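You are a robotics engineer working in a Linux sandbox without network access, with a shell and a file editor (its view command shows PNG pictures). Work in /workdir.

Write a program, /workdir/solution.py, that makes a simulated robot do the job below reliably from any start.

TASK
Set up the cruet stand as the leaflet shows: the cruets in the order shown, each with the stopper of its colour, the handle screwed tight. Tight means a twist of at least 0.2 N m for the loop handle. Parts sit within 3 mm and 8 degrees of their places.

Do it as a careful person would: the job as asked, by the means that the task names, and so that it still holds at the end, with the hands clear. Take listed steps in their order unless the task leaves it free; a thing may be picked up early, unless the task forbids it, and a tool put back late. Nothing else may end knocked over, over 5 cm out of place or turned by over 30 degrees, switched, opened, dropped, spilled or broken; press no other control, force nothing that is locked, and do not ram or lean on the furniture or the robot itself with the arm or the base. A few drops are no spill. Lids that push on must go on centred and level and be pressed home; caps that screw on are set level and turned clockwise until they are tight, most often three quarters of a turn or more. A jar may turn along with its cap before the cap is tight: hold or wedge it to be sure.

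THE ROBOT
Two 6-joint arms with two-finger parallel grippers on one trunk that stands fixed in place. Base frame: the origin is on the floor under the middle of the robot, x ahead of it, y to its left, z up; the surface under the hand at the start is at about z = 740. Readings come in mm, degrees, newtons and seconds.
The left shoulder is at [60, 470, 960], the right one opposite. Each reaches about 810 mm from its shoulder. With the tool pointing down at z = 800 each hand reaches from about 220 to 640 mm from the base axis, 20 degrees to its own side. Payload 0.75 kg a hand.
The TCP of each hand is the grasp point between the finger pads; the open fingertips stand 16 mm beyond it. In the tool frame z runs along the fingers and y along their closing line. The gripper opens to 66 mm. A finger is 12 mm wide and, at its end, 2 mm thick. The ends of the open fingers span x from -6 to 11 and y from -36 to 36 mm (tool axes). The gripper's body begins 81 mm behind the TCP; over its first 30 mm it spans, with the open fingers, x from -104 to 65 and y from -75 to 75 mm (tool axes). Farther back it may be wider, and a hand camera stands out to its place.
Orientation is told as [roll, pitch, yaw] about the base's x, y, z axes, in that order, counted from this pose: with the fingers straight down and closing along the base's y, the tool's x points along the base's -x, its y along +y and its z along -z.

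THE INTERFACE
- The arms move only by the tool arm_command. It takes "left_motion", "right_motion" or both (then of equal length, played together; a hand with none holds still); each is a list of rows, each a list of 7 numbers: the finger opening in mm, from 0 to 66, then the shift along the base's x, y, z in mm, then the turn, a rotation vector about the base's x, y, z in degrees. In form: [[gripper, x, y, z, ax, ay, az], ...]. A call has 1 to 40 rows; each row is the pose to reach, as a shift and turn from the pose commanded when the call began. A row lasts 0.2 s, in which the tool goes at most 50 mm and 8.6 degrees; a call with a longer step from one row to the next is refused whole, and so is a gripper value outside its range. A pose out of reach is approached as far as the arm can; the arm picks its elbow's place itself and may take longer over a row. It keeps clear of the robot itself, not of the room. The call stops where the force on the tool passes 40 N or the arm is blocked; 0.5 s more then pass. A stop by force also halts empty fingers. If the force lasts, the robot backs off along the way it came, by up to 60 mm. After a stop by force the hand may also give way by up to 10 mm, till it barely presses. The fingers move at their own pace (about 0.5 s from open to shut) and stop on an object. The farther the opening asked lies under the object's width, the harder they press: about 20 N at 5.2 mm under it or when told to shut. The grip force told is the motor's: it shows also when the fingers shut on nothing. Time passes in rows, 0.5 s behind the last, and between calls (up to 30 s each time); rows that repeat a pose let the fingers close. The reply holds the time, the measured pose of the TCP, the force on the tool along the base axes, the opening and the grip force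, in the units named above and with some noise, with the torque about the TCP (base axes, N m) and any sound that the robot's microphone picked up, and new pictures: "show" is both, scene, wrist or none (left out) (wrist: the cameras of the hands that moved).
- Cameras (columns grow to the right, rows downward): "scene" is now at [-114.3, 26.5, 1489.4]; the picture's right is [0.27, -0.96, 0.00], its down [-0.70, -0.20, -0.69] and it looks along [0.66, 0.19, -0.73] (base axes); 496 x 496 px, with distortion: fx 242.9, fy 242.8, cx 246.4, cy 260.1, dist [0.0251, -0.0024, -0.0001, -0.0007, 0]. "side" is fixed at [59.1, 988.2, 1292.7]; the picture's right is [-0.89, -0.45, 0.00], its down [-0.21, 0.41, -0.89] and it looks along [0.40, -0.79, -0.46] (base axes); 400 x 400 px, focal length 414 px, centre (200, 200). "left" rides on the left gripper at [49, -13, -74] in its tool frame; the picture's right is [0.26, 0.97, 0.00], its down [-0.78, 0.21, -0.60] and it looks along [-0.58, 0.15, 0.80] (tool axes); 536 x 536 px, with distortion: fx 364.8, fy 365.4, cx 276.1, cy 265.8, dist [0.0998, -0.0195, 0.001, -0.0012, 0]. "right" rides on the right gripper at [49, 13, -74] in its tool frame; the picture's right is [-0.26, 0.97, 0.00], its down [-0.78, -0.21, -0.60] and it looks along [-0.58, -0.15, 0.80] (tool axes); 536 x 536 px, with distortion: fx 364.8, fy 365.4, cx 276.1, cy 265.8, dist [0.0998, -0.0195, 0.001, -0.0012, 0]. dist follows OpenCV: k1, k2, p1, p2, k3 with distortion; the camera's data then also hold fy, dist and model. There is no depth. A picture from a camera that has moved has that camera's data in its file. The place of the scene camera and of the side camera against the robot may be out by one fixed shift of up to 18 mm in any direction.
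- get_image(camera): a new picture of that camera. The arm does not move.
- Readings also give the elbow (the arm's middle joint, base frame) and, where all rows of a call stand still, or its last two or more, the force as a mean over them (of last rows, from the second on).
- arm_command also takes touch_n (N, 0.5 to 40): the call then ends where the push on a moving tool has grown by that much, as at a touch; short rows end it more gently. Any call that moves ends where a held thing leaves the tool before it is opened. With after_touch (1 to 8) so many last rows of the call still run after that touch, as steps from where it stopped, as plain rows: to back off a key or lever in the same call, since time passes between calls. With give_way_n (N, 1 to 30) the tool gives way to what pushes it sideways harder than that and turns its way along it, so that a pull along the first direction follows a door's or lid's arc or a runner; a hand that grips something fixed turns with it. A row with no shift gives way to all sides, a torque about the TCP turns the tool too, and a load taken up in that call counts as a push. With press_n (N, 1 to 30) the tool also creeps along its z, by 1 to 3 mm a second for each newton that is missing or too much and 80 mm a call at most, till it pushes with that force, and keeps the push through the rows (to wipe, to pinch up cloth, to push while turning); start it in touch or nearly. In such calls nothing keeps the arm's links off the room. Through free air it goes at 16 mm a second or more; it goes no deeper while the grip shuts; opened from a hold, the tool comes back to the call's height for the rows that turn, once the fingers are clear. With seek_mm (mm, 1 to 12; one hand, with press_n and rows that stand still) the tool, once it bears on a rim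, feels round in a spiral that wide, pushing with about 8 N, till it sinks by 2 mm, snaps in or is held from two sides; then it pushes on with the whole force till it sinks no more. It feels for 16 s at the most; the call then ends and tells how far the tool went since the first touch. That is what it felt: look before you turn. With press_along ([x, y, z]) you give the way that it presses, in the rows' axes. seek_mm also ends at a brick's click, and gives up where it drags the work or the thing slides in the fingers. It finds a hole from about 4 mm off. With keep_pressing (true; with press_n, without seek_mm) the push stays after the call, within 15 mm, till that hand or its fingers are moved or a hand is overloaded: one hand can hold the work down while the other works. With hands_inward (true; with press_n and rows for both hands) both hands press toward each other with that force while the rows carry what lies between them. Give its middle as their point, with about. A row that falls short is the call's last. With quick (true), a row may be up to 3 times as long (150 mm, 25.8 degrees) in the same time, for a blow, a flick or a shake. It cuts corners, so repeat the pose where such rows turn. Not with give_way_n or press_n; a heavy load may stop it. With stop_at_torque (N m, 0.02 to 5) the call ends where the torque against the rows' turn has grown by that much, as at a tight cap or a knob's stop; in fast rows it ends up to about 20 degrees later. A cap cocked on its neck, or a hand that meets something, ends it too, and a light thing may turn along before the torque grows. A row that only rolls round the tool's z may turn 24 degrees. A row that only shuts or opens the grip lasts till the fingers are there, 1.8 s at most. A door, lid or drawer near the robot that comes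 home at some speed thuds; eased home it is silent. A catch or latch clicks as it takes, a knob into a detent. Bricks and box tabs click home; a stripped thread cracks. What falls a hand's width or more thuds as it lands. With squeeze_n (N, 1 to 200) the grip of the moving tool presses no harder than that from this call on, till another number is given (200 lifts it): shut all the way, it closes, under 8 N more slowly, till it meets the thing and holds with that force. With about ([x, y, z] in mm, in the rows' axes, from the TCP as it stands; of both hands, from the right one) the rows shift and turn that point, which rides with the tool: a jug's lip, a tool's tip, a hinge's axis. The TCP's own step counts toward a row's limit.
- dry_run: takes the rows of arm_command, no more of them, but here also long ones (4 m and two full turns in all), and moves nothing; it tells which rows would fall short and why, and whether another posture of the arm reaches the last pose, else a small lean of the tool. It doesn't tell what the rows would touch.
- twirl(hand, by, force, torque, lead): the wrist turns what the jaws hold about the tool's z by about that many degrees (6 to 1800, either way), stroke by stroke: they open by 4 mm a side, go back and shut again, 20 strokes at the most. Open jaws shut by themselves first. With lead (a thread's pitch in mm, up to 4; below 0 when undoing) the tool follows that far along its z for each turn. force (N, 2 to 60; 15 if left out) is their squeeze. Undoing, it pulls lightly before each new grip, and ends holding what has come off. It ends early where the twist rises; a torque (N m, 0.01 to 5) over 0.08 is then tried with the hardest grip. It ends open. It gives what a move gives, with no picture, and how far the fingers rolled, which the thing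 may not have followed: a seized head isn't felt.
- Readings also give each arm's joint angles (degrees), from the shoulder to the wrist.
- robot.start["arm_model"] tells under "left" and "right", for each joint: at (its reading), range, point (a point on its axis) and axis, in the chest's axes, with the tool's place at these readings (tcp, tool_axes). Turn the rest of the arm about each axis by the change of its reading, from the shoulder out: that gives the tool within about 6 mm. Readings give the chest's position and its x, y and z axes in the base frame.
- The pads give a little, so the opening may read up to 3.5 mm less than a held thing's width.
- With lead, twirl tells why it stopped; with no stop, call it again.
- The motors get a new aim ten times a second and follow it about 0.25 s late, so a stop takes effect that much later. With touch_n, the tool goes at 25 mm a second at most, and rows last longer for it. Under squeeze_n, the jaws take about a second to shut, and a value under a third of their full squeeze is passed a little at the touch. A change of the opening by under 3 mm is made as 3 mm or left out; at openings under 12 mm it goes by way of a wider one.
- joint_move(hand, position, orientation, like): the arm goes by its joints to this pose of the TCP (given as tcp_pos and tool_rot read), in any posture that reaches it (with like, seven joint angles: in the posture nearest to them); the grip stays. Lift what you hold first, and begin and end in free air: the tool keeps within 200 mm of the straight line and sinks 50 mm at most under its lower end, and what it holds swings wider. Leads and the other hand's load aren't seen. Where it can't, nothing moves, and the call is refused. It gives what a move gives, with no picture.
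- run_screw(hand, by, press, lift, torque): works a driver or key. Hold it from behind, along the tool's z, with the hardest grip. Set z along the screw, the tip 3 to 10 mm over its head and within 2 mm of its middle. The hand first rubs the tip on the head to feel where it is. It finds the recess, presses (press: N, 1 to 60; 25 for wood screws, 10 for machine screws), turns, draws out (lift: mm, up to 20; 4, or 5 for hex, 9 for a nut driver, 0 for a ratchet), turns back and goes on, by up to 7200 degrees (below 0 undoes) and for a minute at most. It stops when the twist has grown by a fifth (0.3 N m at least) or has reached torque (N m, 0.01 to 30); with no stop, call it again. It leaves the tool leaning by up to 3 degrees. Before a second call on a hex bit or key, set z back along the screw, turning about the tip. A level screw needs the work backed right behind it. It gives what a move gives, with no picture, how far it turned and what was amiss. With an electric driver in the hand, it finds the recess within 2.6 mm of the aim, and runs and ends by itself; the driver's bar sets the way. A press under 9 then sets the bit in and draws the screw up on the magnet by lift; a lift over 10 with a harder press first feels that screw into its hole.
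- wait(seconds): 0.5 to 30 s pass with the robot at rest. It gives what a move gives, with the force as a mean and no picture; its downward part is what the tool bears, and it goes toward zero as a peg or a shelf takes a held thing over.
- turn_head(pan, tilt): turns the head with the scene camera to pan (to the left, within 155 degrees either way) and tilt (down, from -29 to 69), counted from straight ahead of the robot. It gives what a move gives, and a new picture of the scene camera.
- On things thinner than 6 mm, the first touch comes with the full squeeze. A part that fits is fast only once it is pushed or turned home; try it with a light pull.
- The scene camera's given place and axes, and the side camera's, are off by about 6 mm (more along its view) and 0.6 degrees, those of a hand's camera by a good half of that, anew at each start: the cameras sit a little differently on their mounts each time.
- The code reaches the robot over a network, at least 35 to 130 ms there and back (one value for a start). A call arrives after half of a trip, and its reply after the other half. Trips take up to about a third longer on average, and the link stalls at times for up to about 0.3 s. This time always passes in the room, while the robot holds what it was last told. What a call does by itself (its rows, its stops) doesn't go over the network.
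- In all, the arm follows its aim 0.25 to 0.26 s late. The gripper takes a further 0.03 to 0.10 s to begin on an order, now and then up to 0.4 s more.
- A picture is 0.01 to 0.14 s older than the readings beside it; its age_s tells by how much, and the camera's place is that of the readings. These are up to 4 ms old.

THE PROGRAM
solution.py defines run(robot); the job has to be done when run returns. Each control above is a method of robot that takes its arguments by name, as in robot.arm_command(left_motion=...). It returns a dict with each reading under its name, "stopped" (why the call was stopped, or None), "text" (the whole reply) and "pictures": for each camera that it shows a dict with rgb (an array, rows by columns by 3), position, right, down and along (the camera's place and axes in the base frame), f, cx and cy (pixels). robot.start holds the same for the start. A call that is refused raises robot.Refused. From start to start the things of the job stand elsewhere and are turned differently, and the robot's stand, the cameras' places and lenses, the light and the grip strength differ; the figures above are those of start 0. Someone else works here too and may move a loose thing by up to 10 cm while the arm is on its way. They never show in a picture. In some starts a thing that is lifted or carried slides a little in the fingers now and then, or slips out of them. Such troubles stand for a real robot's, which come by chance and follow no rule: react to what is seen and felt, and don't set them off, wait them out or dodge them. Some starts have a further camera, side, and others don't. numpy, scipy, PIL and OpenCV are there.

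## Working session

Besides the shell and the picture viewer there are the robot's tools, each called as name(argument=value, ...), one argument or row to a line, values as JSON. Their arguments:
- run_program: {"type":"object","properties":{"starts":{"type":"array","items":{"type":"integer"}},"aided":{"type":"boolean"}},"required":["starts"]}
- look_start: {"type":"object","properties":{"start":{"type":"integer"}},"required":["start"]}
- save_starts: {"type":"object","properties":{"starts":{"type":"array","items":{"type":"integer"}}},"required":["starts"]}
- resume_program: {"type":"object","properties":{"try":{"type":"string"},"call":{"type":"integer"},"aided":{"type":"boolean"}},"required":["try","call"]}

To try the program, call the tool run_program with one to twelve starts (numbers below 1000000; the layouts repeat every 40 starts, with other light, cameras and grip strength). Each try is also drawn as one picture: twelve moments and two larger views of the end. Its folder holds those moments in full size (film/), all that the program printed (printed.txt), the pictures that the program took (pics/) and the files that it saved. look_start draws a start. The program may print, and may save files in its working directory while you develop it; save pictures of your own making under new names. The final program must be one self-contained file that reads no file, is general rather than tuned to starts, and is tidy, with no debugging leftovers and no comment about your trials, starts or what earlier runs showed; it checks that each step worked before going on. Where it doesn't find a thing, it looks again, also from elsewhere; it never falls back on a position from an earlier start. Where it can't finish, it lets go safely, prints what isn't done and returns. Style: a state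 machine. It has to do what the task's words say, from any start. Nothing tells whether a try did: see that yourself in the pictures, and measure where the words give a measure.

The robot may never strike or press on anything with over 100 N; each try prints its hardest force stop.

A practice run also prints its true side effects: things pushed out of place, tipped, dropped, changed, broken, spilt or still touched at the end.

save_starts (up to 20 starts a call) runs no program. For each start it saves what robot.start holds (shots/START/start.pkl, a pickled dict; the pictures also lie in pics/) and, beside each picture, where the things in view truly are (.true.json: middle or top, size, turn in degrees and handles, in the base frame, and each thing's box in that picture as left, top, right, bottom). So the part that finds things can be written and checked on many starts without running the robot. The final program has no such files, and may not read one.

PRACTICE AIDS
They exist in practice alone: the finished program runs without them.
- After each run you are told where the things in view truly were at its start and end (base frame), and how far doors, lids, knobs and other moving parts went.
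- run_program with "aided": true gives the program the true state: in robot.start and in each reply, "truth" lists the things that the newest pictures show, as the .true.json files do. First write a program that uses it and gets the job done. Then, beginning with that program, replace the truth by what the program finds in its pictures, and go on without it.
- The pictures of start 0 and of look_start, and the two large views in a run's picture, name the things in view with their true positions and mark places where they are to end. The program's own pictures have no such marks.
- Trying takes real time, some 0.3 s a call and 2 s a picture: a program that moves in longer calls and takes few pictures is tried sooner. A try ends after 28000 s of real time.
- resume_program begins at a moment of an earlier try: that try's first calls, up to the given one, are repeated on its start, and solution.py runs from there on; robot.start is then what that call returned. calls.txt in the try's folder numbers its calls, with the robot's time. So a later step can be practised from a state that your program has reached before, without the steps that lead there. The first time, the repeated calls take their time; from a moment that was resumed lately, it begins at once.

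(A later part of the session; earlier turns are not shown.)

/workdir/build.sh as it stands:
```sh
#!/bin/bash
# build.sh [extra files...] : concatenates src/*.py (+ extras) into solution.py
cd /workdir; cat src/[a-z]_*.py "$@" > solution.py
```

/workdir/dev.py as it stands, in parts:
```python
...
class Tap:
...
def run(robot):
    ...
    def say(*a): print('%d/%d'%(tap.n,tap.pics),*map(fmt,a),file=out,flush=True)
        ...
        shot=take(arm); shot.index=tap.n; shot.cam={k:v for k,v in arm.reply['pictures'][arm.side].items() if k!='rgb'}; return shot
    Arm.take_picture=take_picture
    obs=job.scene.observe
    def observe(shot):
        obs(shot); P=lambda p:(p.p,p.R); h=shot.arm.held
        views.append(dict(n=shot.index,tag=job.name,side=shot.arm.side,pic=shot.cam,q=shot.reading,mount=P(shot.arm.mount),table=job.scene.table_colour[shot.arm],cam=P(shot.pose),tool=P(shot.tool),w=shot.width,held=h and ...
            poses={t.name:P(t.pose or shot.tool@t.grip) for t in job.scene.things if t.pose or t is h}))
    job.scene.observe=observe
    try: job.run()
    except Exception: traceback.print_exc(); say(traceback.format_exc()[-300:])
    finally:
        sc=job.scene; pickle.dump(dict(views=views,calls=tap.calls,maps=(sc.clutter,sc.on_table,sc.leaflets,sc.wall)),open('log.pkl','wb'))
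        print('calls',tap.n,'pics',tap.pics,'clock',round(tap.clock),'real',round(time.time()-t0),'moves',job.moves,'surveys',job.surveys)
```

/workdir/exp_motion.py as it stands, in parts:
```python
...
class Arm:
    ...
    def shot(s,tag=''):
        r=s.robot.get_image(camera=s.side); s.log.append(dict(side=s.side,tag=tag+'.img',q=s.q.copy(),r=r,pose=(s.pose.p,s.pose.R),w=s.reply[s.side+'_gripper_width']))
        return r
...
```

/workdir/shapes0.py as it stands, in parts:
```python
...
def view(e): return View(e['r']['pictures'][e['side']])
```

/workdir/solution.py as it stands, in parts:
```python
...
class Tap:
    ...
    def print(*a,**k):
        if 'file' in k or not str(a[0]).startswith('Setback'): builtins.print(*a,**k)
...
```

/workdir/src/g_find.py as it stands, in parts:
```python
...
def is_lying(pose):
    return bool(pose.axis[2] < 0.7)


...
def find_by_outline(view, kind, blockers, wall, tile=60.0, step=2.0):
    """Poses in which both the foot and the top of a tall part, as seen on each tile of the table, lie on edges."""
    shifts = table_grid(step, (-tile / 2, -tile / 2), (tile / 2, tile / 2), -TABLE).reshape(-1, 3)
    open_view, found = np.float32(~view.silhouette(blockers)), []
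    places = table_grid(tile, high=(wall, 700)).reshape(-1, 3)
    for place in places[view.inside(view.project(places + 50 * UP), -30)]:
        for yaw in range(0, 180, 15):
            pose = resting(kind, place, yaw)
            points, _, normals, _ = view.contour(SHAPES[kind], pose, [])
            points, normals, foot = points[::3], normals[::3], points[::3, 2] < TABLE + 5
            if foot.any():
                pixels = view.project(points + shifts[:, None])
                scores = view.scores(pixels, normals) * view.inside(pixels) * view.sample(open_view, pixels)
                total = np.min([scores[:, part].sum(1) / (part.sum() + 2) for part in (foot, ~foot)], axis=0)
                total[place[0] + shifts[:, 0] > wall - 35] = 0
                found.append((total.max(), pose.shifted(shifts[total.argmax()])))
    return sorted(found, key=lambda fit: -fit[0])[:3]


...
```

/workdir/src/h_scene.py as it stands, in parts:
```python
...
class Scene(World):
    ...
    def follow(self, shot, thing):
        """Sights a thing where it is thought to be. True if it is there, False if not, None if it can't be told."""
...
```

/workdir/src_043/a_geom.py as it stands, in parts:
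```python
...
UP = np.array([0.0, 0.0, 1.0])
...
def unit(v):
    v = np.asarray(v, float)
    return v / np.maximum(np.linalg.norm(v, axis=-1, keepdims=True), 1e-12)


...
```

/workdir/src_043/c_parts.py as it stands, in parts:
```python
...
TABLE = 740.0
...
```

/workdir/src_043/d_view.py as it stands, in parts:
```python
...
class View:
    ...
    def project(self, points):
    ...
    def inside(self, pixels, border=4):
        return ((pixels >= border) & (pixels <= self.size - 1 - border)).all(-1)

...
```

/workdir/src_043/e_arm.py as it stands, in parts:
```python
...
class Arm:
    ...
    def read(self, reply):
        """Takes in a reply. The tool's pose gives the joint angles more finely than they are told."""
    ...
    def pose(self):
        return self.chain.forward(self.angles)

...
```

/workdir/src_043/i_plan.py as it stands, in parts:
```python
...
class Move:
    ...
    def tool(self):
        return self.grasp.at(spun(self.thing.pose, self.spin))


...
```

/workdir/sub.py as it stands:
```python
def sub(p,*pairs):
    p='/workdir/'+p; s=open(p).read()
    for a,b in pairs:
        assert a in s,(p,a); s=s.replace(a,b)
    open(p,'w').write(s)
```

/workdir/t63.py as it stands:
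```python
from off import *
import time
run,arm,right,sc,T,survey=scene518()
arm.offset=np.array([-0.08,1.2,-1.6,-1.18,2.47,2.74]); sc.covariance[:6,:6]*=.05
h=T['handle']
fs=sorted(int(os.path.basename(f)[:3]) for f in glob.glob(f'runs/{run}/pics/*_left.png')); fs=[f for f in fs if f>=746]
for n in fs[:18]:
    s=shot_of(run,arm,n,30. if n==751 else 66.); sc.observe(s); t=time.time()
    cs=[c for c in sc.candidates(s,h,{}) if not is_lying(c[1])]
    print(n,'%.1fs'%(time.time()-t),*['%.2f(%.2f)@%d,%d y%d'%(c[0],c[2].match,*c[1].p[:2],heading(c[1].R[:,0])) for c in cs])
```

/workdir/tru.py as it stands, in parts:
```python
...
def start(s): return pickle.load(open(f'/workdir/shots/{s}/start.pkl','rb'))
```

View /workdir/v/a.jpg

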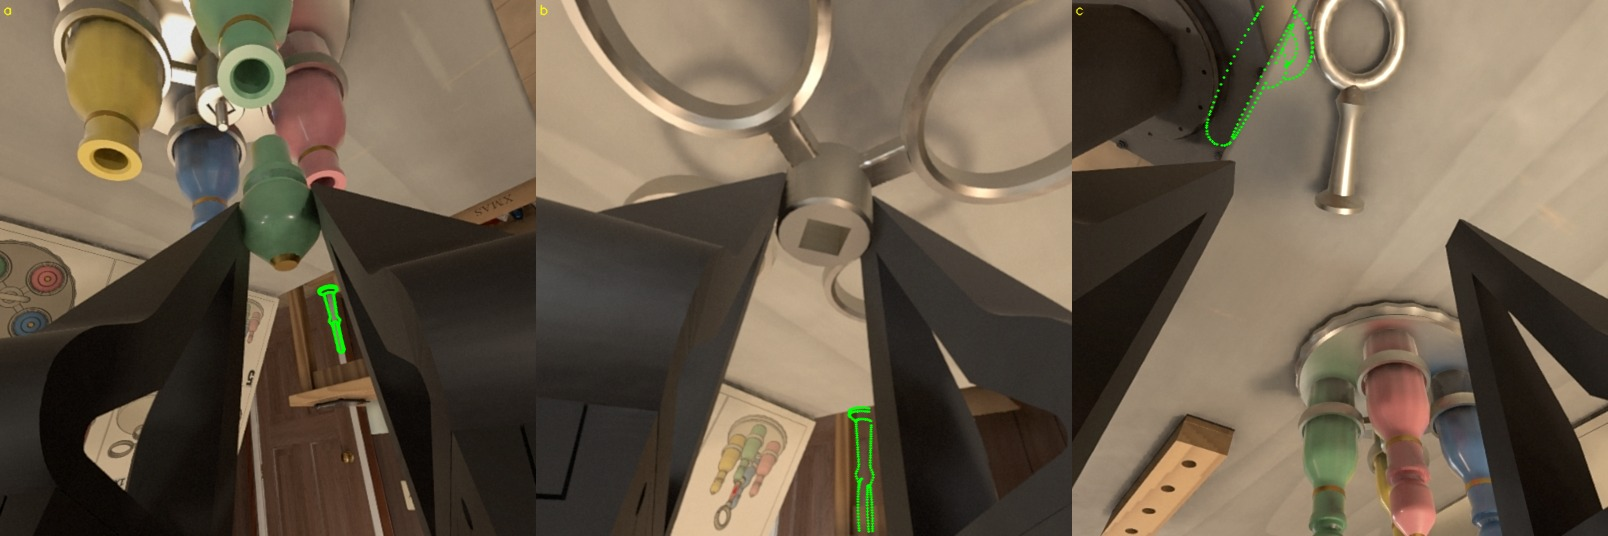

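```bash
cd /workdir && cat > p.py <<'EOF'
from sub import sub
sub('src/g_find.py',
('''    for place in places[view.inside(view.project(places + 50 * UP), -30)]:
''','''    for place in places[view.inside(view.project(places + 50 * UP), -30) & (unit(view.pose.p - places)[:, 2] > 0.55)]:
'''))
EOF
python3 p.py && sed -i 's/sc.candidates(s,h,{}) if/sc.candidates(s,h,{},find_by_outline) if/' t63.py && python3 t63.py
# dev variant that forgets the upright handle once at the last look (even starts: as if the seek in that picture failed too)
python3 - <<'EOF'
s=open('/workdir/dev.py').read()
s=s.replace("    try: job.run()","""    follow=job.scene.follow; forced=[]
    def follow_(shot,t):
        if t is job.handle and job.name=='approach' and not t.seated and not is_lying(t.pose) and shot.tool.p[2]<TABLE+100 and forced in([],[shot]):
            forced[:]=[shot]; say('   FORCED miss'); return False
        return follow(shot,t)
    job.scene.follow=follow_
    find=job.scene.find; blind=int(robot.start['left_tcp_pos'][0]*10)%3>0
    job.scene.find=lambda t,shots:False if blind and t is job.handle and shots==forced else find(t,shots)
    try: job.run()""")
open('/workdir/dev_miss.py','w').write(s)
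EOF
./build.sh dev_miss.py; awk 'length>120' src/*.py
```

```text
746 2.1s 0.76(0.45)@406,326 y45 0.56(0.35)@404,326 y59 0.46(0.27)@412,330 y45
748 1.4s 0.86(0.44)@406,326 y45 0.42(0.22)@402,326 y59 0.31(0.15)@416,326 y59
751 1.0s 0.65(0.36)@406,326 y45 0.39(0.25)@406,328 y59 0.25(0.12)@402,330 y75
754 3.3s 0.13(0.03)@424,204 y135 0.27(0.19)@424,212 y150 0.24(0.14)@396,182 y150
757 2.0s 0.32(0.12)@440,142 y90 0.40(0.21)@444,140 y75 0.33(0.16)@444,140 y59
759 2.5s 0.72(0.41)@408,324 y45 0.70(0.41)@408,326 y59 0.59(0.40)@410,324 y59
761 2.0s 0.43(0.21)@404,324 y59 0.55(0.37)@408,326 y45 0.26(0.08)@392,332 y29
763 2.5s 0.71(0.38)@406,326 y45 0.49(0.24)@410,330 y29 0.39(0.16)@412,330 y45
777 3.4s 0.52(0.31)@328,-38 y165 0.56(0.37)@326,-42 y0 0.38(0.30)@240,10 y135
779 2.0s 0.38(0.19)@444,142 y59 0.39(0.20)@444,140 y90 0.39(0.21)@448,140 y75
781 3.1s 0.39(0.25)@472,152 y75 0.38(0.21)@452,152 y45 0.42(0.27)@454,152 y59
783 2.5s 0.55(0.34)@406,326 y45 0.18(0.13)@428,170 y0 0.36(0.21)@430,210 y14
785 3.2s 0.50(0.33)@404,332 y45 0.46(0.28)@410,334 y45 0.30(0.15)@398,330 y59
798 3.6s 0.41(0.24)@328,-36 y14 0.41(0.26)@330,-34 y29 0.36(0.20)@236,118 y59
800 2.6s 0.77(0.45)@406,326 y45 0.74(0.46)@406,326 y59 0.38(0.15)@406,326 y135
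802 3.4s 0.67(0.37)@406,326 y45 0.26(0.17)@240,188 y105 0.56(0.37)@408,326 y59
804 3.5s 0.65(0.40)@406,326 y45 0.30(0.08)@404,306 y119 0.34(0.15)@408,332 y29
806 3.4s 0.16(0.15)@246,358 y29 0.17(0.15)@248,358 y59 0.19(0.10)@268,622 y75
```

run_program(
  starts=[518,601,602,604,607,610],
  aided=true,
)

```text
start 518: the program ran to its end; ended at 1234 s after 710 calls; force stops 0; side effects: none; picture: runs/045_start518/film.png
truly, at the start (base frame, mm): cruet stand middle [507.0, 87.0, 778.0], turned -85.0 degrees; ring frame middle [487.0, 402.0, 751.0], turned -60.0 degrees; pink cruet middle [552.0, -169.0, 785.0], turned -134.0 degrees; pink stopper middle [523.0, -104.0, 759.0], turned 172.0 degrees; green cruet middle [344.0, 20.0, 785.0], turned 87.0 degrees; green stopper middle [287.0, -217.0, 759.0], turned -107.0 degrees; yellow cruet middle [574.0, -275.0, 785.0], turned 120.0 degrees; yellow stopper middle [400.0, -60.0, 759.0], turned 37.0 degrees; blue cruet middle [374.0, -282.0, 785.0], turned 62.0 degrees; blue stopper middle [342.0, 93.0, 759.0], turned 90.0 degrees; loop handle middle [342.0, 194.0, 749.0], turned -93.0 degrees; drilled stopper block middle [345.0, -125.0, 752.0], turned -90.0 degrees; large tree tier middle [450.0, -440.0, 770.0], turned -79.0 degrees; candelabra leaflet middle [726.0, -99.0, 873.0], turned 90.0 degrees; medium tree tier middle [360.0, -600.0, 769.0], turned -79.0 degrees; pointed tree top middle [510.0, -600.0, 771.0], turned -79.0 degrees
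truly, at the end (base frame, mm): cruet stand middle [479.0, 130.0, 778.0], turned -84.0 degrees; ring frame middle [479.0, 130.0, 793.0], turned -87.0 degrees; pink cruet middle [444.0, 161.0, 801.0], turned -83.0 degrees; pink stopper middle [444.0, 160.0, 851.0], turned -141.0 degrees; green cruet middle [448.0, 96.0, 801.0], turned 99.0 degrees; green stopper middle [449.0, 95.0, 851.0], turned 130.0 degrees; yellow cruet middle [514.0, 99.0, 801.0], turned -136.0 degrees; yellow stopper middle [515.0, 99.0, 851.0], turned -8.0 degrees; blue cruet middle [511.0, 164.0, 801.0], turned 43.0 degrees; blue stopper middle [511.0, 164.0, 851.0], turned 13.0 degrees; loop handle middle [479.0, 130.0, 855.0], turned -169.0 degrees; large tree tier middle [450.0, -440.0, 770.0], turned -79.0 degrees; medium tree tier middle [360.0, -600.0, 769.0], turned -79.0 degrees; pointed tree top middle [510.0, -600.0, 771.0], turned -79.0 degrees; tree leaflet middle [723.0, -531.0, 873.0], turned -90.0 degrees; drilled stopper block middle [345.0, -125.0, 752.0], turned -90.0 degrees
The handle took a twist of 0.36 N m.
The cruet stand is set up.
calls 710 pics 154 clock 1234 real 829 moves 20 surveys 2

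start 601: the program ran to its end; ended at 1138 s after 630 calls; force stops 0; side effects: none; picture: runs/045_start601/film.png
truly, at the start (base frame, mm): cruet stand middle [568.0, 199.0, 778.0], turned 105.0 degrees; ring frame middle [553.0, 413.0, 751.0], turned -153.0 degrees; pink cruet middle [415.0, -117.0, 785.0], turned -141.0 degrees; pink stopper middle [429.0, 179.0, 759.0], turned 169.0 degrees; green cruet middle [658.0, -130.0, 785.0], turned 109.0 degrees; green stopper middle [405.0, 92.0, 759.0], turned -111.0 degrees; yellow cruet middle [398.0, -206.0, 785.0], turned 20.0 degrees; yellow stopper middle [608.0, -201.0, 759.0], turned -135.0 degrees; blue cruet middle [571.0, 53.0, 785.0], turned 170.0 degrees; blue stopper middle [554.0, -150.0, 750.0], turned -91.0 degrees; loop handle middle [386.0, 323.0, 749.0], turned 15.0 degrees; drilled stopper block middle [502.0, -73.0, 752.0], turned -89.0 degrees
truly, at the end (base frame, mm): cruet stand middle [535.0, 225.0, 778.0], turned 106.0 degrees; ring frame middle [535.0, 225.0, 793.0], turned -166.0 degrees; pink cruet middle [495.0, 250.0, 801.0], turned -37.0 degrees; pink stopper middle [496.0, 250.0, 851.0], turned 89.0 degrees; green cruet middle [510.0, 186.0, 801.0], turned 110.0 degrees; green stopper middle [510.0, 187.0, 851.0], turned -155.0 degrees; yellow cruet middle [574.0, 201.0, 801.0], turned 26.0 degrees; yellow stopper middle [574.0, 201.0, 851.0], turned -164.0 degrees; blue cruet middle [559.0, 265.0, 801.0], turned -117.0 degrees; blue stopper middle [559.0, 265.0, 851.0], turned 179.0 degrees; loop handle middle [535.0, 225.0, 855.0], turned -159.0 degrees; medium tree tier middle [460.0, -550.0, 769.0], turned -79.0 degrees; large tree tier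 middle [550.0, -390.0, 770.0], turned -79.0 degrees; pointed tree top middle [610.0, -550.0, 771.0], turned -79.0 degrees
The handle took a twist of 0.41 N m.
The cruet stand is set up.
calls 630 pics 150 clock 1138 real 798 moves 20 surveys 2

start 602: the program ran to its end; ended at 1074 s after 608 calls; force stops 0; side effects: none; picture: runs/045_start602/film.png
truly, at the start (base frame, mm): cruet stand middle [397.0, 223.0, 778.0], turned 166.0 degrees; ring frame middle [383.0, 454.0, 751.0], turned -137.0 degrees; pink cruet middle [506.0, -142.0, 785.0], turned -34.0 degrees; pink stopper middle [428.0, -27.0, 759.0], turned 104.0 degrees; green cruet middle [432.0, 78.0, 785.0], turned -22.0 degrees; green stopper middle [292.0, -51.0, 759.0], turned -141.0 degrees; yellow cruet middle [546.0, 38.0, 785.0], turned 92.0 degrees; yellow stopper middle [566.0, 134.0, 759.0], turned -177.0 degrees; blue cruet middle [414.0, -219.0, 785.0], turned 157.0 degrees; blue stopper middle [567.0, -102.0, 759.0], turned 133.0 degrees; loop handle middle [337.0, 66.0, 749.0], turned 103.0 degrees; drilled stopper block middle [345.0, -75.0, 752.0], turned -90.0 degrees; large tree tier middle [450.0, -390.0, 770.0], turned -79.0 degrees
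truly, at the end (base frame, mm): cruet stand middle [397.0, 223.0, 778.0], turned 166.0 degrees; ring frame middle [397.0, 223.0, 793.0], turned 166.0 degrees; pink cruet middle [373.0, 263.0, 801.0], turned 84.0 degrees; pink stopper middle [373.0, 263.0, 851.0], turned 73.0 degrees; green cruet middle [357.0, 200.0, 801.0], turned -52.0 degrees; green stopper middle [357.0, 200.0, 851.0], turned 129.0 degrees; yellow cruet middle [420.0, 183.0, 801.0], turned 49.0 degrees; yellow stopper middle [420.0, 183.0, 851.0], turned 77.0 degrees; blue cruet middle [436.0, 246.0, 801.0], turned -111.0 degrees; blue stopper middle [436.0, 246.0, 851.0], turned -159.0 degrees; loop handle middle [397.0, 223.0, 855.0], turned -160.0 degrees; large tree tier middle [450.0, -390.0, 770.0], turned -79.0 degrees; medium tree tier middle [360.0, -550.0, 769.0], turned -79.0 degrees; pointed tree top middle [510.0, -550.0, 771.0], turned -79.0 degrees; tree leaflet middle [724.0, -481.0, 873.0], turned -90.0 degrees; cruet leaflet middle [724.0, 379.0, 873.0], turned -90.0 degrees
The handle took a twist of 0.36 N m.
The cruet stand is set up.
calls 608 pics 142 clock 1074 real 738 moves 18 surveys 2

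start 604: the program ran to its end; ended at 1318 s after 754 calls; force stops 0; side effects: none; picture: runs/045_start604/film.png
truly, at the start (base frame, mm): cruet stand middle [471.0, 93.0, 778.0], turned -76.0 degrees; ring frame middle [496.0, 320.0, 751.0], turned 62.0 degrees; pink cruet middle [413.0, -124.0, 785.0], turned -57.0 degrees; pink stopper middle [285.0, -288.0, 750.0], turned -81.0 degrees; green cruet middle [333.0, 62.0, 785.0], turned -120.0 degrees; green stopper middle [497.0, -57.0, 759.0], turned 73.0 degrees; yellow cruet middle [468.0, -196.0, 785.0], turned -86.0 degrees; yellow stopper middle [282.0, -171.0, 759.0], turned 86.0 degrees; blue cruet middle [319.0, 140.0, 785.0], turned -22.0 degrees; blue stopper middle [424.0, -348.0, 759.0], turned -6.0 degrees; loop handle middle [339.0, 251.0, 749.0], turned 121.0 degrees; drilled stopper block middle [345.0, -175.0, 752.0], turned -90.0 degrees; candelabra leaflet middle [726.0, -149.0, 873.0], turned 90.0 degrees
truly, at the end (base frame, mm): cruet stand middle [446.0, 130.0, 778.0], turned -76.0 degrees; ring frame middle [446.0, 130.0, 793.0], turned -75.0 degrees; pink cruet middle [406.0, 154.0, 801.0], turned 17.0 degrees; pink stopper middle [406.0, 153.0, 851.0], turned 40.0 degrees; green cruet middle [423.0, 90.0, 801.0], turned -111.0 degrees; green stopper middle [422.0, 90.0, 851.0], turned 72.0 degrees; yellow cruet middle [486.0, 106.0, 801.0], turned -55.0 degrees; yellow stopper middle [486.0, 106.0, 851.0], turned 116.0 degrees; blue cruet middle [470.0, 170.0, 801.0], turned -54.0 degrees; blue stopper middle [470.0, 170.0, 851.0], turned -46.0 degrees; loop handle middle [446.0, 130.0, 855.0], turned 172.0 degrees; large tree tier middle [450.0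, -490.0, 770.0], turned -79.0 degrees; medium tree tier middle [360.0, -650.0, 769.0], turned -79.0 degrees; pointed tree top middle [510.0, -650.0, 771.0], turned -79.0 degrees; drilled stopper block middle [345.0, -175.0, 752.0], turned -90.0 degrees; tree leaflet middle [723.0, -581.0, 873.0], turned -90.0 degrees
The handle took a twist of 0.39 N m.
The cruet stand is set up.
calls 754 pics 174 clock 1318 real 850 moves 24 surveys 3

start 607: the program ran to its end; ended at 1073 s after 624 calls; force stops 0; side effects: none; picture: runs/045_start607/film.png
truly, at the start (base frame, mm): cruet stand middle [554.0, 195.0, 778.0], turned -81.0 degrees; ring frame middle [436.0, 415.0, 751.0], turned 168.0 degrees; pink cruet middle [309.0, 80.0, 785.0], turned -28.0 degrees; pink stopper middle [336.0, -110.0, 759.0], turned -45.0 degrees; green cruet middle [487.0, -131.0, 785.0], turned 29.0 degrees; green stopper middle [342.0, -265.0, 759.0], turned 78.0 degrees; yellow cruet middle [602.0, -68.0, 785.0], turned -53.0 degrees; yellow stopper middle [389.0, 135.0, 759.0], turned 83.0 degrees; blue cruet middle [519.0, -221.0, 785.0], turned -111.0 degrees; blue stopper middle [527.0, 36.0, 759.0], turned 89.0 degrees; loop handle middle [604.0, 35.0, 749.0], turned 11.0 degrees; drilled stopper block middle [395.0, -75.0, 752.0], turned -90.0 degrees
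truly, at the end (base frame, mm): cruet stand middle [503.0, 226.0, 778.0], turned -82.0 degrees; ring frame middle [503.0, 226.0, 793.0], turned -171.0 degrees; pink cruet middle [465.0, 253.0, 801.0], turned -6.0 degrees; pink stopper middle [465.0, 253.0, 851.0], turned 15.0 degrees; green cruet middle [476.0, 188.0, 801.0], turned 24.0 degrees; green stopper middle [476.0, 188.0, 851.0], turned -86.0 degrees; yellow cruet middle [541.0, 199.0, 801.0], turned 56.0 degrees; yellow stopper middle [541.0, 199.0, 851.0], turned 40.0 degrees; blue cruet middle [530.0, 264.0, 801.0], turned -5.0 degrees; blue stopper middle [529.0, 264.0, 851.0], turned 73.0 degrees; loop handle middle [503.0, 226.0, 855.0], turned 19.0 degrees; medium tree tier middle [410.0, -550.0, 769.0], turned -79.0 degrees; large tree tier middle [500.0, -390.0, 770.0], turned -79.0 degrees; pointed tree top middle [560.0, -550.0, 771.0], turned -79.0 degrees
The handle took a twist of 0.46 N m.
The cruet stand is set up.
calls 624 pics 146 clock 1072 real 696 moves 19 surveys 1

start 610: the program ran to its end; ended at 1030 s after 553 calls; force stops 0; side effects: none; picture: runs/045_start610/film.png
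truly, at the start (base frame, mm): cruet stand middle [477.0, 71.0, 778.0], turned -3.0 degrees; ring frame middle [403.0, 295.0, 751.0], turned -60.0 degrees; pink cruet middle [321.0, 65.0, 785.0], turned 75.0 degrees; pink stopper middle [478.0, -170.0, 759.0], turned 86.0 degrees; green cruet middle [546.0, 247.0, 785.0], turned 114.0 degrees; green stopper middle [470.0, -40.0, 759.0], turned 141.0 degrees; yellow cruet middle [341.0, -302.0, 785.0], turned -5.0 degrees; yellow stopper middle [430.0, -195.0, 759.0], turned 78.0 degrees; blue cruet middle [535.0, -50.0, 785.0], turned 114.0 degrees; blue stopper middle [554.0, -157.0, 759.0], turned -127.0 degrees; loop handle middle [293.0, 269.0, 749.0], turned -153.0 degrees; drilled stopper block middle [345.0, -125.0, 752.0], turned -90.0 degrees; cruet leaflet middle [712.0, 333.0, 873.0], turned -90.0 degrees
truly, at the end (base frame, mm): cruet stand middle [437.0, 116.0, 778.0], turned -3.0 degrees; ring frame middle [437.0, 116.0, 793.0], turned -96.0 degrees; pink cruet middle [407.0, 152.0, 801.0], turned 105.0 degrees; pink stopper middle [407.0, 152.0, 851.0], turned 73.0 degrees; green cruet middle [401.0, 86.0, 801.0], turned 104.0 degrees; green stopper middle [402.0, 87.0, 851.0], turned 110.0 degrees; yellow cruet middle [467.0, 80.0, 801.0], turned 137.0 degrees; yellow stopper middle [467.0, 81.0, 851.0], turned 35.0 degrees; blue cruet middle [473.0, 146.0, 801.0], turned 53.0 degrees; blue stopper middle [473.0, 146.0, 851.0], turned -148.0 degrees; loop handle middle [437.0, 116.0, 855.0], turned -173.0 degrees; large tree tier middle [450.0, -440.0, 770.0], turned -79.0 degrees; medium tree tier middle [360.0, -600.0, 769.0], turned -79.0 degrees; pointed tree top middle [510.0, -600.0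, 771.0], turned -79.0 degrees; cruet leaflet middle [712.0, 333.0, 873.0], turned -90.0 degrees; drilled stopper block middle [345.0, -125.0, 752.0], turned -90.0 degrees
The handle took a twist of 0.37 N m.
The cruet stand is set up.
calls 553 pics 133 clock 1030 real 678 moves 17 surveys 1
```

```bash
cd /workdir; for d in runs/045_*; do echo "## $d"; grep -E "FORCED|find handle|lost|sought|SETBACK|CRASH|-- survey|-- withdraw" $d/trace.txt | tail -n +3 | cut -c1-130; done
```

```text
## runs/045_start518
480/106 !! SETBACK the pink stopper did not go home
576/128    FORCED miss
576/128    FORCED miss
576/128    lost handle
576/128 -- withdraw T[400, 326] y-45 t0 z740
577/128 -- survey 
597/138    find handle ([389.6 329.5 740. ] False)
## runs/045_start601
525/124    FORCED miss
525/124    FORCED miss
525/124    lost handle
525/124 -- withdraw T[428, 339] y-39 t0 z740
526/124 -- survey 
546/134    find handle ([424.9 344.4 740. ] False)
## runs/045_start602
473/114    FORCED miss
473/114    FORCED miss
473/114    lost handle
473/114 -- withdraw T[503, 341] y3 t0 z740
474/114 -- survey 
494/124    find handle ([506.1 336.9 740. ] False)
## runs/045_start604
249/60 !! SETBACK the left arm was stopped: stopped in row 4 (left hand): the held thing
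254/61 -- survey 
307/81    sought green stopper
307/81    sought green stopper
307/81 -- withdraw T[574, -7] y109 t76 z731
626/146    FORCED miss
626/146    FORCED miss
626/146    lost handle
626/146 -- withdraw T[393, 273] y-34 t0 z740
627/146 -- survey 
648/156    find handle ([394.6 273.9 740. ] False)
## runs/045_start607
532/131    FORCED miss
532/131    FORCED miss
532/131    find handle ([372.2 158.1 740.1] False)
532/131    sought handle
## runs/045_start610
461/118    FORCED miss
461/118    FORCED miss
461/118    find handle ([322.9 293.3 740. ] False)
461/118    sought handle
```

```bash
cd /workdir && sed -n 108,205p src/e_arm.py && cat src/i_plan.py && diff -r src_043 src
```

```text
            raise Setback("the %s arm was stopped: %s" % (self.side, stopped))
        if norm(self.chain.forward(path[-1]).p - self.pose.p) > 30:
            self.relax()
            raise Setback("the %s arm did not get there" % self.side)

    def go(self, target, step=25):
        self.run(self.line(target, step))

    def arc(self, goal, bulge=np.zeros(3)):
        """Joint angles on the way to these, all joints in step, with the middle shifted by bulge. None out of reach."""
        start, path = self.angles, []
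        length = norm(self.chain.forward(goal).p - self.pose.p) + 2 * norm(bulge)
        count = int(max(length / 32, abs(goal - start).max() / 5.5)) + 3
        for phase in np.pi * np.arange(1, count + 1) / count:
            angles = start + (goal - start) * (1 - np.cos(phase)) / 2
            if bulge.any():
                angles = self.chain.inverse(self.chain.forward(angles).shifted(bulge * np.sin(phase)), angles)
                if angles is None or angles[4] < 12 or ((angles < JOINT_LOW + 4) | (angles > JOINT_HIGH - 4)).any():
                    return None
            path.append(angles)
        return path

    def roll(self, angle, step):
        """Joint angles that turn the tool clockwise about its own axis by the last joint alone."""
        shares = np.linspace(0, 1, int(abs(angle) / step) + 1)[1:]
        return [self.angles + [0, 0, 0, 0, 0, self.chain.sign * angle * share] for share in shares]

    def carrying(self, point, shift, level=False):
        """Joint angles that shift a point of the tool by the large joints alone, since the wrist sticks and slips.

        A level shift leaves the height free and spares the shoulder, which has the most play."""
        angles, goal = self.angles, self.pose(point) + shift
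        joints, ways = ([0, 2], [0, 1]) if level else ([0, 1, 2], [0, 1, 2])
        for _ in range(3):
            points, axes, pose = self.chain.links(angles)
            rates = np.radians(np.cross(axes, pose(point) - points))[np.ix_(joints, ways)]
            miss = (goal - pose(point))[ways]
            angles[joints] += np.linalg.solve(rates @ rates.T + 0.01 * np.eye(len(joints)), rates @ miss)
        return angles

    def sinking(self, point, depth):
        """Joint angles that lower a point of the tool with the wrist at rest, so that the point strays the least."""
        return [self.carrying(point, -way * UP) for way in np.linspace(0, depth, 7)[1:]]

    def settle(self, target, point=(0, 0, 0), within=0.6, height_within=2.5, leeway=0.0, tries=8):
        """Works a point of the tool to where it is when the tool has the target pose, always coming from above.

        Each time it has sunk too far, it starts again from higher up, and may end higher by leeway."""
        for _ in range(2):
            if self.pose.angle_to(target) > 1.5:
                self.run([self.solve(target)] * 2)
        sunk = 0
        for _ in range(tries):
            miss = target(point) - self.pose(point)
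            if miss[2] > height_within:
                self.run([self.carrying(point, miss + min(12 + 7 * sunk, 26) * UP)] * 2)
                miss, sunk = target(point) - self.pose(point), sunk + 1
            level = -height_within - sunk * leeway < miss[2] < height_within
            if level and norm(miss[:2]) < within:
                break
            share = 0.8 if self.way[1] > 0 else 0.45  # a shoulder that turns round runs on by some millimetres
            self.run([self.carrying(point, miss * [1, 1, share], level)] * 2)

    def relax(self):
        """Sets the command to where the arm is, so that it neither pushes nor springs."""
        position, turn, like = (self.reply[self.side + key] for key in ("_tcp_pos", "_tool_rot", "_joint angles"))
        self.command, self.way, self.surplus = self.reading, np.zeros(6), np.zeros(6)
        with contextlib.suppress(self.robot.Refused):
            self.read(self.robot.joint_move(hand=self.side, position=position, orientation=turn, like=like))

    def feel_for_hole(self):
        """Feels round with the held thing until it sinks in."""
        self.relax()
        self.play([[self.opening, 0, 0, 0, 0, 0, 0]] * 3, press_n=8, seek_mm=5)
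        self.relax()

    def set_opening(self, opening):
        self.opening = opening
        self.follow([self.angles] * 3)

    def take_picture(self):
        stopped = self.follow([self.angles], show="wrist")
        return Shot(self, (self.robot.get_image(camera=self.side) if stopped else self.reply)["pictures"][self.side])


class Shot(View):
    """A picture of a hand's camera. Its pose follows what is learnt of the arm's errors, also later on."""

    def __init__(self, arm, picture):
        super().__init__(picture)
        self.arm, self.reading, self.width = arm, arm.reading, arm.width
        self.tints, self.verdicts, self.shows_stand = None, {}, False
        self.locate()

    def locate(self):
        self.angles = self.arm.corrected(self.reading)
        self.tool = self.arm.chain.forward(self.angles)
        self.pose = self.tool @ self.arm.mount


# ---------------------------------------------------------------- planning grasps and ways

LIFT = 105.0
BODY_FRONT, BODY_TOP = 172.0, 890.0
STOP_COST, SKEW_COST, FAILURE_COST = 6.0, 4.0, 2.5


def lattice(first, second, first_z, second_z):
    """Points on the faces of a block between two rectangles (x0, x1, y0, y1) at two heights."""
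    points = []
    for share in np.linspace(0, 1, int(abs(first_z - second_z) / 9) + 2):
        x0, x1, y0, y1 = np.array(first) + share * (np.array(second) - first)
        xs, ys = np.linspace(x0, x1, int((x1 - x0) / 9) + 2), np.linspace(y0, y1, int((y1 - y0) / 9) + 2)
        points += [(x, y, first_z + share * (second_z - first_z)) for x in xs for y in ys
                   if share == 0 or x in (x0, x1) or y in (y0, y1)]
    return np.array(points)


@functools.cache
def hand_points(opening):
    """The outside of the hand in the tool's frame."""
    wedge = lattice((-1, 9, 0, 2), (-24, 24, 5, 27), 16, -45)
    finger = np.r_[wedge, lattice((-24, 24, 5, 40), (-24, 24, 5, 40), -45, -81)] + [0, opening / 2, 0]
    rail = lattice((-27, 27, -78, 78), (-27, 27, -78, 78), -78, -111)
    camera = lattice((24, 66, -35, 35), (24, 78, -35, 35), -69, -120)
    housing = lattice((-113, -24, -30, 30), (-113, -24, -30, 30), -99, -135)
    wrist = lattice((-45, 45, -45, 45), (-45, 45, -45, 45), -170, -245)[::5]
    return np.r_[finger, finger * [1, -1, 1], rail, camera, housing, wrist]


class Grasp:
    """A way to hold a part: the pads close on its axis at a height, the fingers pitched away from that axis.

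    In the part's frame, pose is the tool's before the fingers close, and hold is the tool's after that."""

    def __init__(self, height, depth, width, opening, pitch, seats=True, across=False):
        self.height, self.width, self.opening, self.pitch = height, width, opening, pitch
        self.skew, self.aligns = 0, True
        self.seating_cost = abs(pitch - 10) / 25 if seats else np.inf
        R = tool_axes(90 * across, pitch)
        self.pose = self.hold = Pose(UP * height - R @ [0 if across else 3.4, 0, depth], R)

    def askew(self, kind, skew):
        """Turns the grasp about the vertical for a lying part. All but a stopper swing into line in the grip."""
        self.skew, self.aligns, self.seating_cost = skew, kind != "stopper", np.inf
        vertical = rot_axis(1, -LYING[kind][0] * np.sign(self.pitch)) @ UP
        self.pose = self.pose.turned(rot(skew * vertical), UP * self.height)
        self.hold = self.hold if self.aligns else self.pose
        return self

    def at(self, pose):
        """The tool pose for a thing at this pose, a little higher where the fingertips would be in the table."""
        tool, points = pose @ self.pose, hand_points(self.opening)
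        return tool.raised(np.clip(TABLE + 0.1 - tool(points[points[:, 2] > 10])[:, 2].min(), 0, 4))

    def fits(self, width):
        """Whether the shut fingers read as they should on the part."""
        return width > self.width / 2 and abs(width - self.width) < (15 if self.skew else 3)


GRASPS = {
    "stand": [Grasp(30 + pitch / 20, 8, 20.6, 44, pitch) for pitch in (0, 20, 35, 48)],
    "frame": [Grasp(13 + pitch / 10, 7, 23.2, 38, pitch, seats=pitch < 30) for pitch in (0, 15, 25, 40)],
    "cruet": [Grasp(78.5, 12.5, 19.7, 42, pitch) for pitch in (8, 20, 30, 40, 48, -20, -48)]
    + [Grasp(40, 8, 37, 60, pitch, seats=False) for pitch in (90, -90, 120, -120)]
    + [Grasp(78.5, 11, 19.7, 34, pitch, seats=False) for pitch in (90, -90)]
    + [Grasp(35, 8, 37, 66, pitch).askew("cruet", skew) for pitch in (50, -50, 130, -130) for skew in (25, -25)],
    "stopper": [Grasp(26, 10, 19.2, 40, pitch) for pitch in (15, 28, 38, 46, -20, -36, 60, -60, 76, -76)]
    + [Grasp(26, 11, 19.2, 32, pitch, seats=False) for pitch in (90, -90, 110, -110, 125)]
    + [Grasp(9, 13, 10.6, 26, pitch, seats=False) for pitch in (90, -90, 115)]
    + [Grasp(26, 10, 28, opening, pitch).askew("stopper", side * skew) for pitch in (32, -32, 120, -120)
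       for skew, opening in ((30, 44), (60, 62)) for side in (1, -1)]
    + [Grasp(21, 10, 35, 60, pitch).askew("stopper", skew) for pitch in (76, 55, -55, 32, -32) for skew in (90, -90)],
    "handle": [Grasp(LOOP_CENTRE, 8, 5.2, 30, 0, across=True)]
    + [Grasp(42, 10, 11.5, 36, pitch, seats=False) for pitch in (96, -96, 72, -72, 120, -120, -138)]
    + [Grasp(42, 10, 11.5, 62, pitch, seats=False) for pitch in (52, -51, 60)]
    + [Grasp(30, 10.5, 13, 66, pitch).askew("handle", skew) for pitch in (52, -51, 140, -140) for skew in (25, -25)]
    + [Grasp(26, 10.5, 13, 66, pitch).askew("handle", skew) for pitch in (130, -130, 140) for skew in (42, -42)]}
ANY_SPIN = range(0, 360, 15)


def spun(pose, spin):
    """A resting pose, set level unless it plainly leans, and turned about the thing's own axis."""
    lean = angle_between(pose.axis, UP)
    if is_lying(pose):
        pose = Pose(pose.p, rot_axis(2, heading(pose.axis)) @ rot_axis(1, lean))
    return (upright(pose) if lean < 6 else pose) @ Pose(R=rot_axis(2, spin))


def spins(kind, pose):
    """The turns about its own axis that make no difference to how a resting thing can be grasped."""
    if is_lying(pose) or kind == "handle":
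        return (0, 180)
    return (0, 90, 180, 270) if kind == "frame" else ANY_SPIN


def seat_spins(kind):
    return (0, 90, 180, 270) if kind == "frame" else ANY_SPIN


def posture_cost(q):
    """How awkward a posture is: near a limit, or with the wrist straight or wound up."""
    if q is None or (q < JOINT_LOW + [12, 5, 22, 12, 125, 12]).any() or (q > JOINT_HIGH - [12, 3, 7, 12, 8, 12]).any():
        return np.inf
    return max(45 - q[4], 0) / 25 + max(q[1] - 63, 0) / 2 + (q[3] / 110) ** 2 + (q[5] / 170) ** 4


def stretch_cost(q):
    """The straighter the elbow, the less exactly the hand comes to rest."""
    return (0.13 / np.sin(np.radians(q[2] - 11.3) / 2) ** 2) ** 2


class Terrain:
    """How high everything stands that a hand has to keep clear of."""

    def __init__(self, scene, apart=(), more=()):
        bodies = [(thing.shape, thing.pose) for thing in scene.things if thing.pose and thing not in apart]
        self.heights = np.max([scene.clutter, scene.leaflets]
                              + [relief(*body) for body in bodies + list(more)], axis=0).astype(np.float32)
        self.tight, self.roomy = self.grown(scene.margin), self.grown(16)
        bare = scene.on_table & (self.heights == 0)
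        for thing in scene.missing():  # it may stand anywhere near the place where it was missed
            bare &= np.linalg.norm((MAP - thing.false_places[-1])[..., :2], axis=2) > 100 + thing.shape.area ** 0.5
        self.free = ndimage.distance_transform_edt(np.pad(bare, 1))[1:-1, 1:-1] * CELL

    def grown(self, margin):
        """The heights with a margin above and around everything."""
        kernel = cv2.getStructuringElement(cv2.MORPH_ELLIPSE, (int(2 * margin / CELL) + 1,) * 2)
        heights = cv2.dilate(self.heights, kernel)
        return TABLE + heights + margin * (heights > 0)

    def strikes(self, points):
        """Whether these points of a hand would be inside something."""
        heights = self.heights[cells(points)]
        return (points[:, 2] < TABLE + heights - 3)[heights > 0].sum() > 2

    def crowding(self, points, touch=np.inf):
        """Nothing with room to spare, and more the nearer the points come to something."""
        where = cells(points)
        if (points[:, 2] < self.tight[where]).any() or ((points[:, 0] < BODY_FRONT) & (points[:, 2] < BODY_TOP)).any():
            return touch
        return np.count_nonzero(points[:, 2] < self.roomy[where]) ** 0.5 / 4

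    def tool_cost(self, arm, tool, opening):
        """The cost of coming straight down to a tool pose."""
        low = arm.chain.inverse(tool)
        cost = posture_cost(low)
        if cost < np.inf:
            cost += stretch_cost(low) + self.crowding(tool(hand_points(opening)))
        if cost < np.inf:
            high = arm.chain.inverse(tool.raised(LIFT))
            cost += posture_cost(high) / 2 if high is not None and abs(high - low).max() < 60 else np.inf
        return cost

    def best_spin(self, arm, grip, opening, pose, options):
        """The least cost, and its spin, of having a thing at a pose with the tool at grip in the thing's frame."""
        return min((self.tool_cost(arm, spun(pose, spin) @ grip, opening), spin) for spin in options)

    def best_pick(self, arm, grasp, thing):
        """The least cost, and its spin, of taking a thing where it rests."""
        return min((self.tool_cost(arm, grasp.at(spun(thing.pose, spin)), grasp.opening), spin)
                   for spin in spins(thing.kind, thing.pose))

    def spots(self, radius, count=12):
        """Roomy places on the table, the nearest to its middle first."""
        worth = np.minimum(self.free - radius, 35) - np.linalg.norm(MAP[..., :2] - [420, 100], axis=2) / 12
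        worth[self.free < radius + 10] = -np.inf
        spots = []
        while len(spots) < count and worth.max() > -np.inf:
            spots.append(MAP[np.unravel_index(worth.argmax(), worth.shape)])
            worth[np.linalg.norm(MAP - spots[-1], axis=2) < 70] = -np.inf
        return spots


class Move:
    """One pick and place. Without a destination, the thing goes to its seat."""

    def __init__(self, thing, arm, grasp, spin, destination, cost):
        self.thing, self.arm, self.grasp, self.spin = thing, arm, grasp, spin
        self.destination, self.cost = destination, cost
        self.tries, self.origin, self.stop, self.false_stops = 0, None, None, []

    def tool(self):
        return self.grasp.at(spun(self.thing.pose, self.spin))


def waysides(kind, terrain):
    """Poses in which a thing may be put down on its way."""
    stances = {"frame": [(yaw, False) for yaw in (0, 30, 60)],
               "handle": [(yaw, False) for yaw in (0, 45, 90, 135)]}.get(kind, [(0, False)])
    stances += [(yaw, True) for yaw in range(0, 360, 40) if kind in LYING]
    radius = {"frame": 70, "handle": 45, "cruet": 35, "stopper": 20}[kind]
    return [resting(kind, spot, yaw, lying) for spot in terrain.spots(radius) for yaw, lying in stances]


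def plan_move(thing, seat, terrain, arms, aside=None):
    """The first move on the cheapest way to the seat, which may lead over a few stops on the table.

    With aside, a terrain, the thing is only to be put out of the way, at a stop that is free there."""
    picks = {(arm, grasp): terrain.best_pick(arm, grasp, thing)
             for arm in arms for grasp in GRASPS[thing.kind] if is_lying(thing.pose) or not grasp.skew}
    holds = [(arm, grasp) for (arm, grasp), (cost, _) in picks.items() if cost < np.inf or not grasp.skew]
    askew = np.array([bool(grasp.skew) for _, grasp in holds])

    def costs(pose, options):
        return np.array([(aside or terrain).best_spin(arm, grasp.hold, grasp.opening, pose, options)[0]
                         if is_lying(pose) or not grasp.skew else np.inf for arm, grasp in holds])

    first = np.array([picks[hold][0] + FAILURE_COST * thing.failed_holds[hold] for hold in holds]) + SKEW_COST * askew
    onward = 2 * costs(seat, seat_spins(thing.kind)) + [grasp.seating_cost for _, grasp in holds]
    destinations = [None] * len(holds)
    if first.min() < np.inf and (aside or (first + onward).min() > STOP_COST + 2):
        stops = waysides(thing.kind, aside or terrain)
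        table = np.reshape([costs(stop, spins(thing.kind, stop)) for stop in stops], (-1, len(holds)))
        for leg in range(3 if stops else 0):
            by_stop = table + (table + onward)[:, ~askew].min(1, keepdims=True) + STOP_COST
            for k in np.flatnonzero((by_stop.min(0) < onward) | bool(aside and leg == 2)):
                onward[k], destinations[k] = by_stop[:, k].min(), stops[by_stop[:, k].argmin()]
    k = np.argmin(first + onward)
    if (first + onward)[k] < np.inf and not (aside and destinations[k] is None):
        return Move(thing, *holds[k], picks[holds[k]][1], destinations[k], first[k] + onward[k])
    return None


def plan_stop(move, terrain):
    """The tool pose that rests a held thing on the table: at its planned stop, or at another, or where it was taken."""
    thing, grip, planned = move.thing, move.thing.grip.inverse(), move.destination
    options = [(grip, waysides(thing.kind, terrain))]
    if planned and terrain.free[cells(planned(thing.shape.middle))] > 20:
        options = [(grip, [planned]), (move.grasp.hold, [planned] * is_lying(planned))] + options
    for hold, stops in options:
        tools = [(spun(stop, spin) @ hold, 3 * is_lying(stop)) for stop in stops for spin in spins(thing.kind, stop)]
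        costs = [terrain.tool_cost(move.arm, tool, move.grasp.opening) + extra
                 if all(norm(tool.p - place) > 50 for place in move.false_stops) else np.inf for tool, extra in tools]
        if min(costs, default=np.inf) < np.inf:
            return tools[np.argmin(costs)][0]
    return move.origin


def plan_turn(handle, terrain, arms):
    """The best hold on the loop of a handle that is on the stud."""
    grasp = GRASPS["handle"][0]
    holds = [(*terrain.best_pick(arm, grasp, handle), arm) for arm in arms]
    cost, spin, arm = min(holds, key=lambda hold: hold[0])
    return Move(handle, arm, grasp, spin, None, cost) if cost < np.inf else None


STAND_RADIUS = 74.0


def screwing_cost(arm, place, terrain):
    """The cost of a half turn of the handle on a stand at this place."""
    grasp, ahead = GRASPS["handle"][0], heading(place - arm.chain.shoulder)
    tools = [Pose(place * [1, 1, 0] + UP * (TABLE + HANDLE_SEAT), rot_axis(2, ahead - turn)) @ grasp.pose
             for turn in (0, 45, 90, 135, 180)]
    return max(terrain.tool_cost(arm, tool, grasp.opening) for tool in tools)


def slide_ways(stand, scene, arm):
    """Straight ways for the stand to places where it can be worked on, the best first, with what lies in each."""
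    fixed, start, ways = Terrain(scene, scene.parts), stand.pose.p, []
    others = [(thing, MAP[relief(thing.shape, thing.pose) > 0, :2])
              for thing in scene.parts if thing.pose and thing is not stand]
    for length, bearing in itertools.product(range(30, 241, 15), range(0, 360, 10)):
        way = start + np.linspace(0, length, 12)[:, None] * direction(bearing)
        room = fixed.free[cells(way)]
        if room.min() < min(room[0] - CELL, STAND_RADIUS + 10) or room[-1] < STAND_RADIUS + 10:
            continue
        cost = 2 * screwing_cost(arm, way[-1], fixed) + length / 80
        if cost < np.inf:
            gaps = {thing: cdist(way[2:, :2], footprint).min() - STAND_RADIUS for thing, footprint in others}
            blocking = [thing for thing, gap in gaps.items() if gap < 10]
            near = min([gap for gap in gaps.values() if gap >= 10] + [room[2:].min() - STAND_RADIUS, 30])
            ways.append((cost + 6 * len(blocking) + (30 - near) / 10, way, blocking))
    return sorted(ways, key=lambda each: each[0])


def plan_slide(stand, way, terrain, arms):
    """The stand is too heavy to lift: the best hold for sliding it along a way."""
    def cost(arm, grasp, spin):
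        tools = [Pose(point, spun(stand.pose, spin).R) @ grasp.pose for point in way[[0, 4, 8, -1]]]
        worst = max(terrain.tool_cost(arm, tool, grasp.opening) for tool in tools)
        return worst + grasp.pitch / 25 + FAILURE_COST * stand.failed_holds[arm, grasp]

    moves = [Move(stand, *hold, Pose(way[-1], stand.pose.R), cost(*hold))
             for hold in itertools.product(arms, GRASPS["stand"], ANY_SPIN)]
    return min((move for move in moves if move.cost < np.inf), key=lambda move: move.cost, default=None)
diff -r src_043/g_find.py src/g_find.py
106,110c106,108
<     stances = {"stand": [(0, False)], "frame": [(yaw, False) for yaw in range(0, 90, 6)],
<                "block": [(yaw, False) for yaw in range(0, 180, 3)],
<                "handle": [(yaw, True) for yaw in range(0, 360, 10)] + [(yaw, False) for yaw in range(0, 180, 20)]}
<     for yaw, lying in stances[kind]:
<         pose = resting(kind, np.zeros(2), yaw, lying)
---
>     yaws = {"stand": [0], "frame": range(0, 90, 6), "block": range(0, 180, 3), "handle": range(0, 360, 10)}
>     for yaw in yaws[kind]:
>         pose = resting(kind, np.zeros(2), yaw, lying=kind == "handle")
118a117,135
>     return sorted(found, key=lambda fit: -fit[0])[:3]
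> 
> 
> def find_by_outline(view, kind, blockers, wall, tile=60.0, step=2.0):
>     """Poses in which both the foot and the top of a tall part, as seen on each tile of the table, lie on edges."""
>     shifts = table_grid(step, (-tile / 2, -tile / 2), (tile / 2, tile / 2), -TABLE).reshape(-1, 3)
>     open_view, found = np.float32(~view.silhouette(blockers)), []
>     places = table_grid(tile, high=(wall, 700)).reshape(-1, 3)
>     for place in places[view.inside(view.project(places + 50 * UP), -30) & (unit(view.pose.p - places)[:, 2] > 0.55)]:
>         for yaw in range(0, 180, 15):
>             pose = resting(kind, place, yaw)
>             points, _, normals, _ = view.contour(SHAPES[kind], pose, [])
>             points, normals, foot = points[::3], normals[::3], points[::3, 2] < TABLE + 5
>             if foot.any():
>                 pixels = view.project(points + shifts[:, None])
>                 scores = view.scores(pixels, normals) * view.inside(pixels) * view.sample(open_view, pixels)
>                 total = np.min([scores[:, part].sum(1) / (part.sum() + 2) for part in (foot, ~foot)], axis=0)
>                 total[place[0] + shifts[:, 0] > wall - 35] = 0
>                 found.append((total.max(), pose.shifted(shifts[total.argmax()])))
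diff -r src_043/h_scene.py src/h_scene.py
5a6
> SEARCHES = {"cruet": [find_coloured], "stopper": [find_coloured], "handle": [find_by_edges, find_by_outline]}
81c82
<     def candidates(self, shot, thing, load):
---
>     def candidates(self, shot, thing, load, search):
86c87
<             rough = find_coloured(shot, thing.kind, mask, blockers, self.wall)
---
>             rough = search(shot, thing.kind, mask, blockers, self.wall)
88c89
<             rough = find_by_edges(shot, thing.kind, blockers, self.wall)
---
>             rough = search(shot, thing.kind, blockers, self.wall)
110,112c111,116
<         found = [each for shot in shots for each in self.candidates(shot, thing, load)]
<         score, pose, sighting, first = max(found, key=lambda each: each[0], default=(0, None, None, None))
<         if score <= LEAST_SCORE[thing.kind]:
---
>         for search in SEARCHES.get(thing.kind, [find_by_edges]):
>             found = [each for shot in shots for each in self.candidates(shot, thing, load, search)]
>             score, pose, sighting, first = max(found, key=lambda each: each[0], default=(0, None, None, None))
>             if score > LEAST_SCORE[thing.kind]:
>                 break
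>         else:
diff -r src_043/j_job.py src/j_job.py
207,208c207,208
<             if not thing.pose:
<                 scene.find(thing, shots)
---
>             if not (thing.pose or scene.find(thing, shots)) and self.surveys % 3 == 0:
>                 thing.false_places.clear()  # it may have been overlooked where it was missed
```

```bash
cd /workdir && ./build.sh && cp solution.py final_046.py && grep -c "pickle\|truth\|open(\|FORCED" solution.py; awk 'length>120' solution.py | wc -l; python3 -m pyflakes solution.py 2>&1 | head -5; python3 -c "import solution; print(solution.run)"; wc -l solution.py
```

```text
0
0
python3.13: No module named pyflakes
<function run at 0x7fa9a30fe0c0>
2224 solution.py
```

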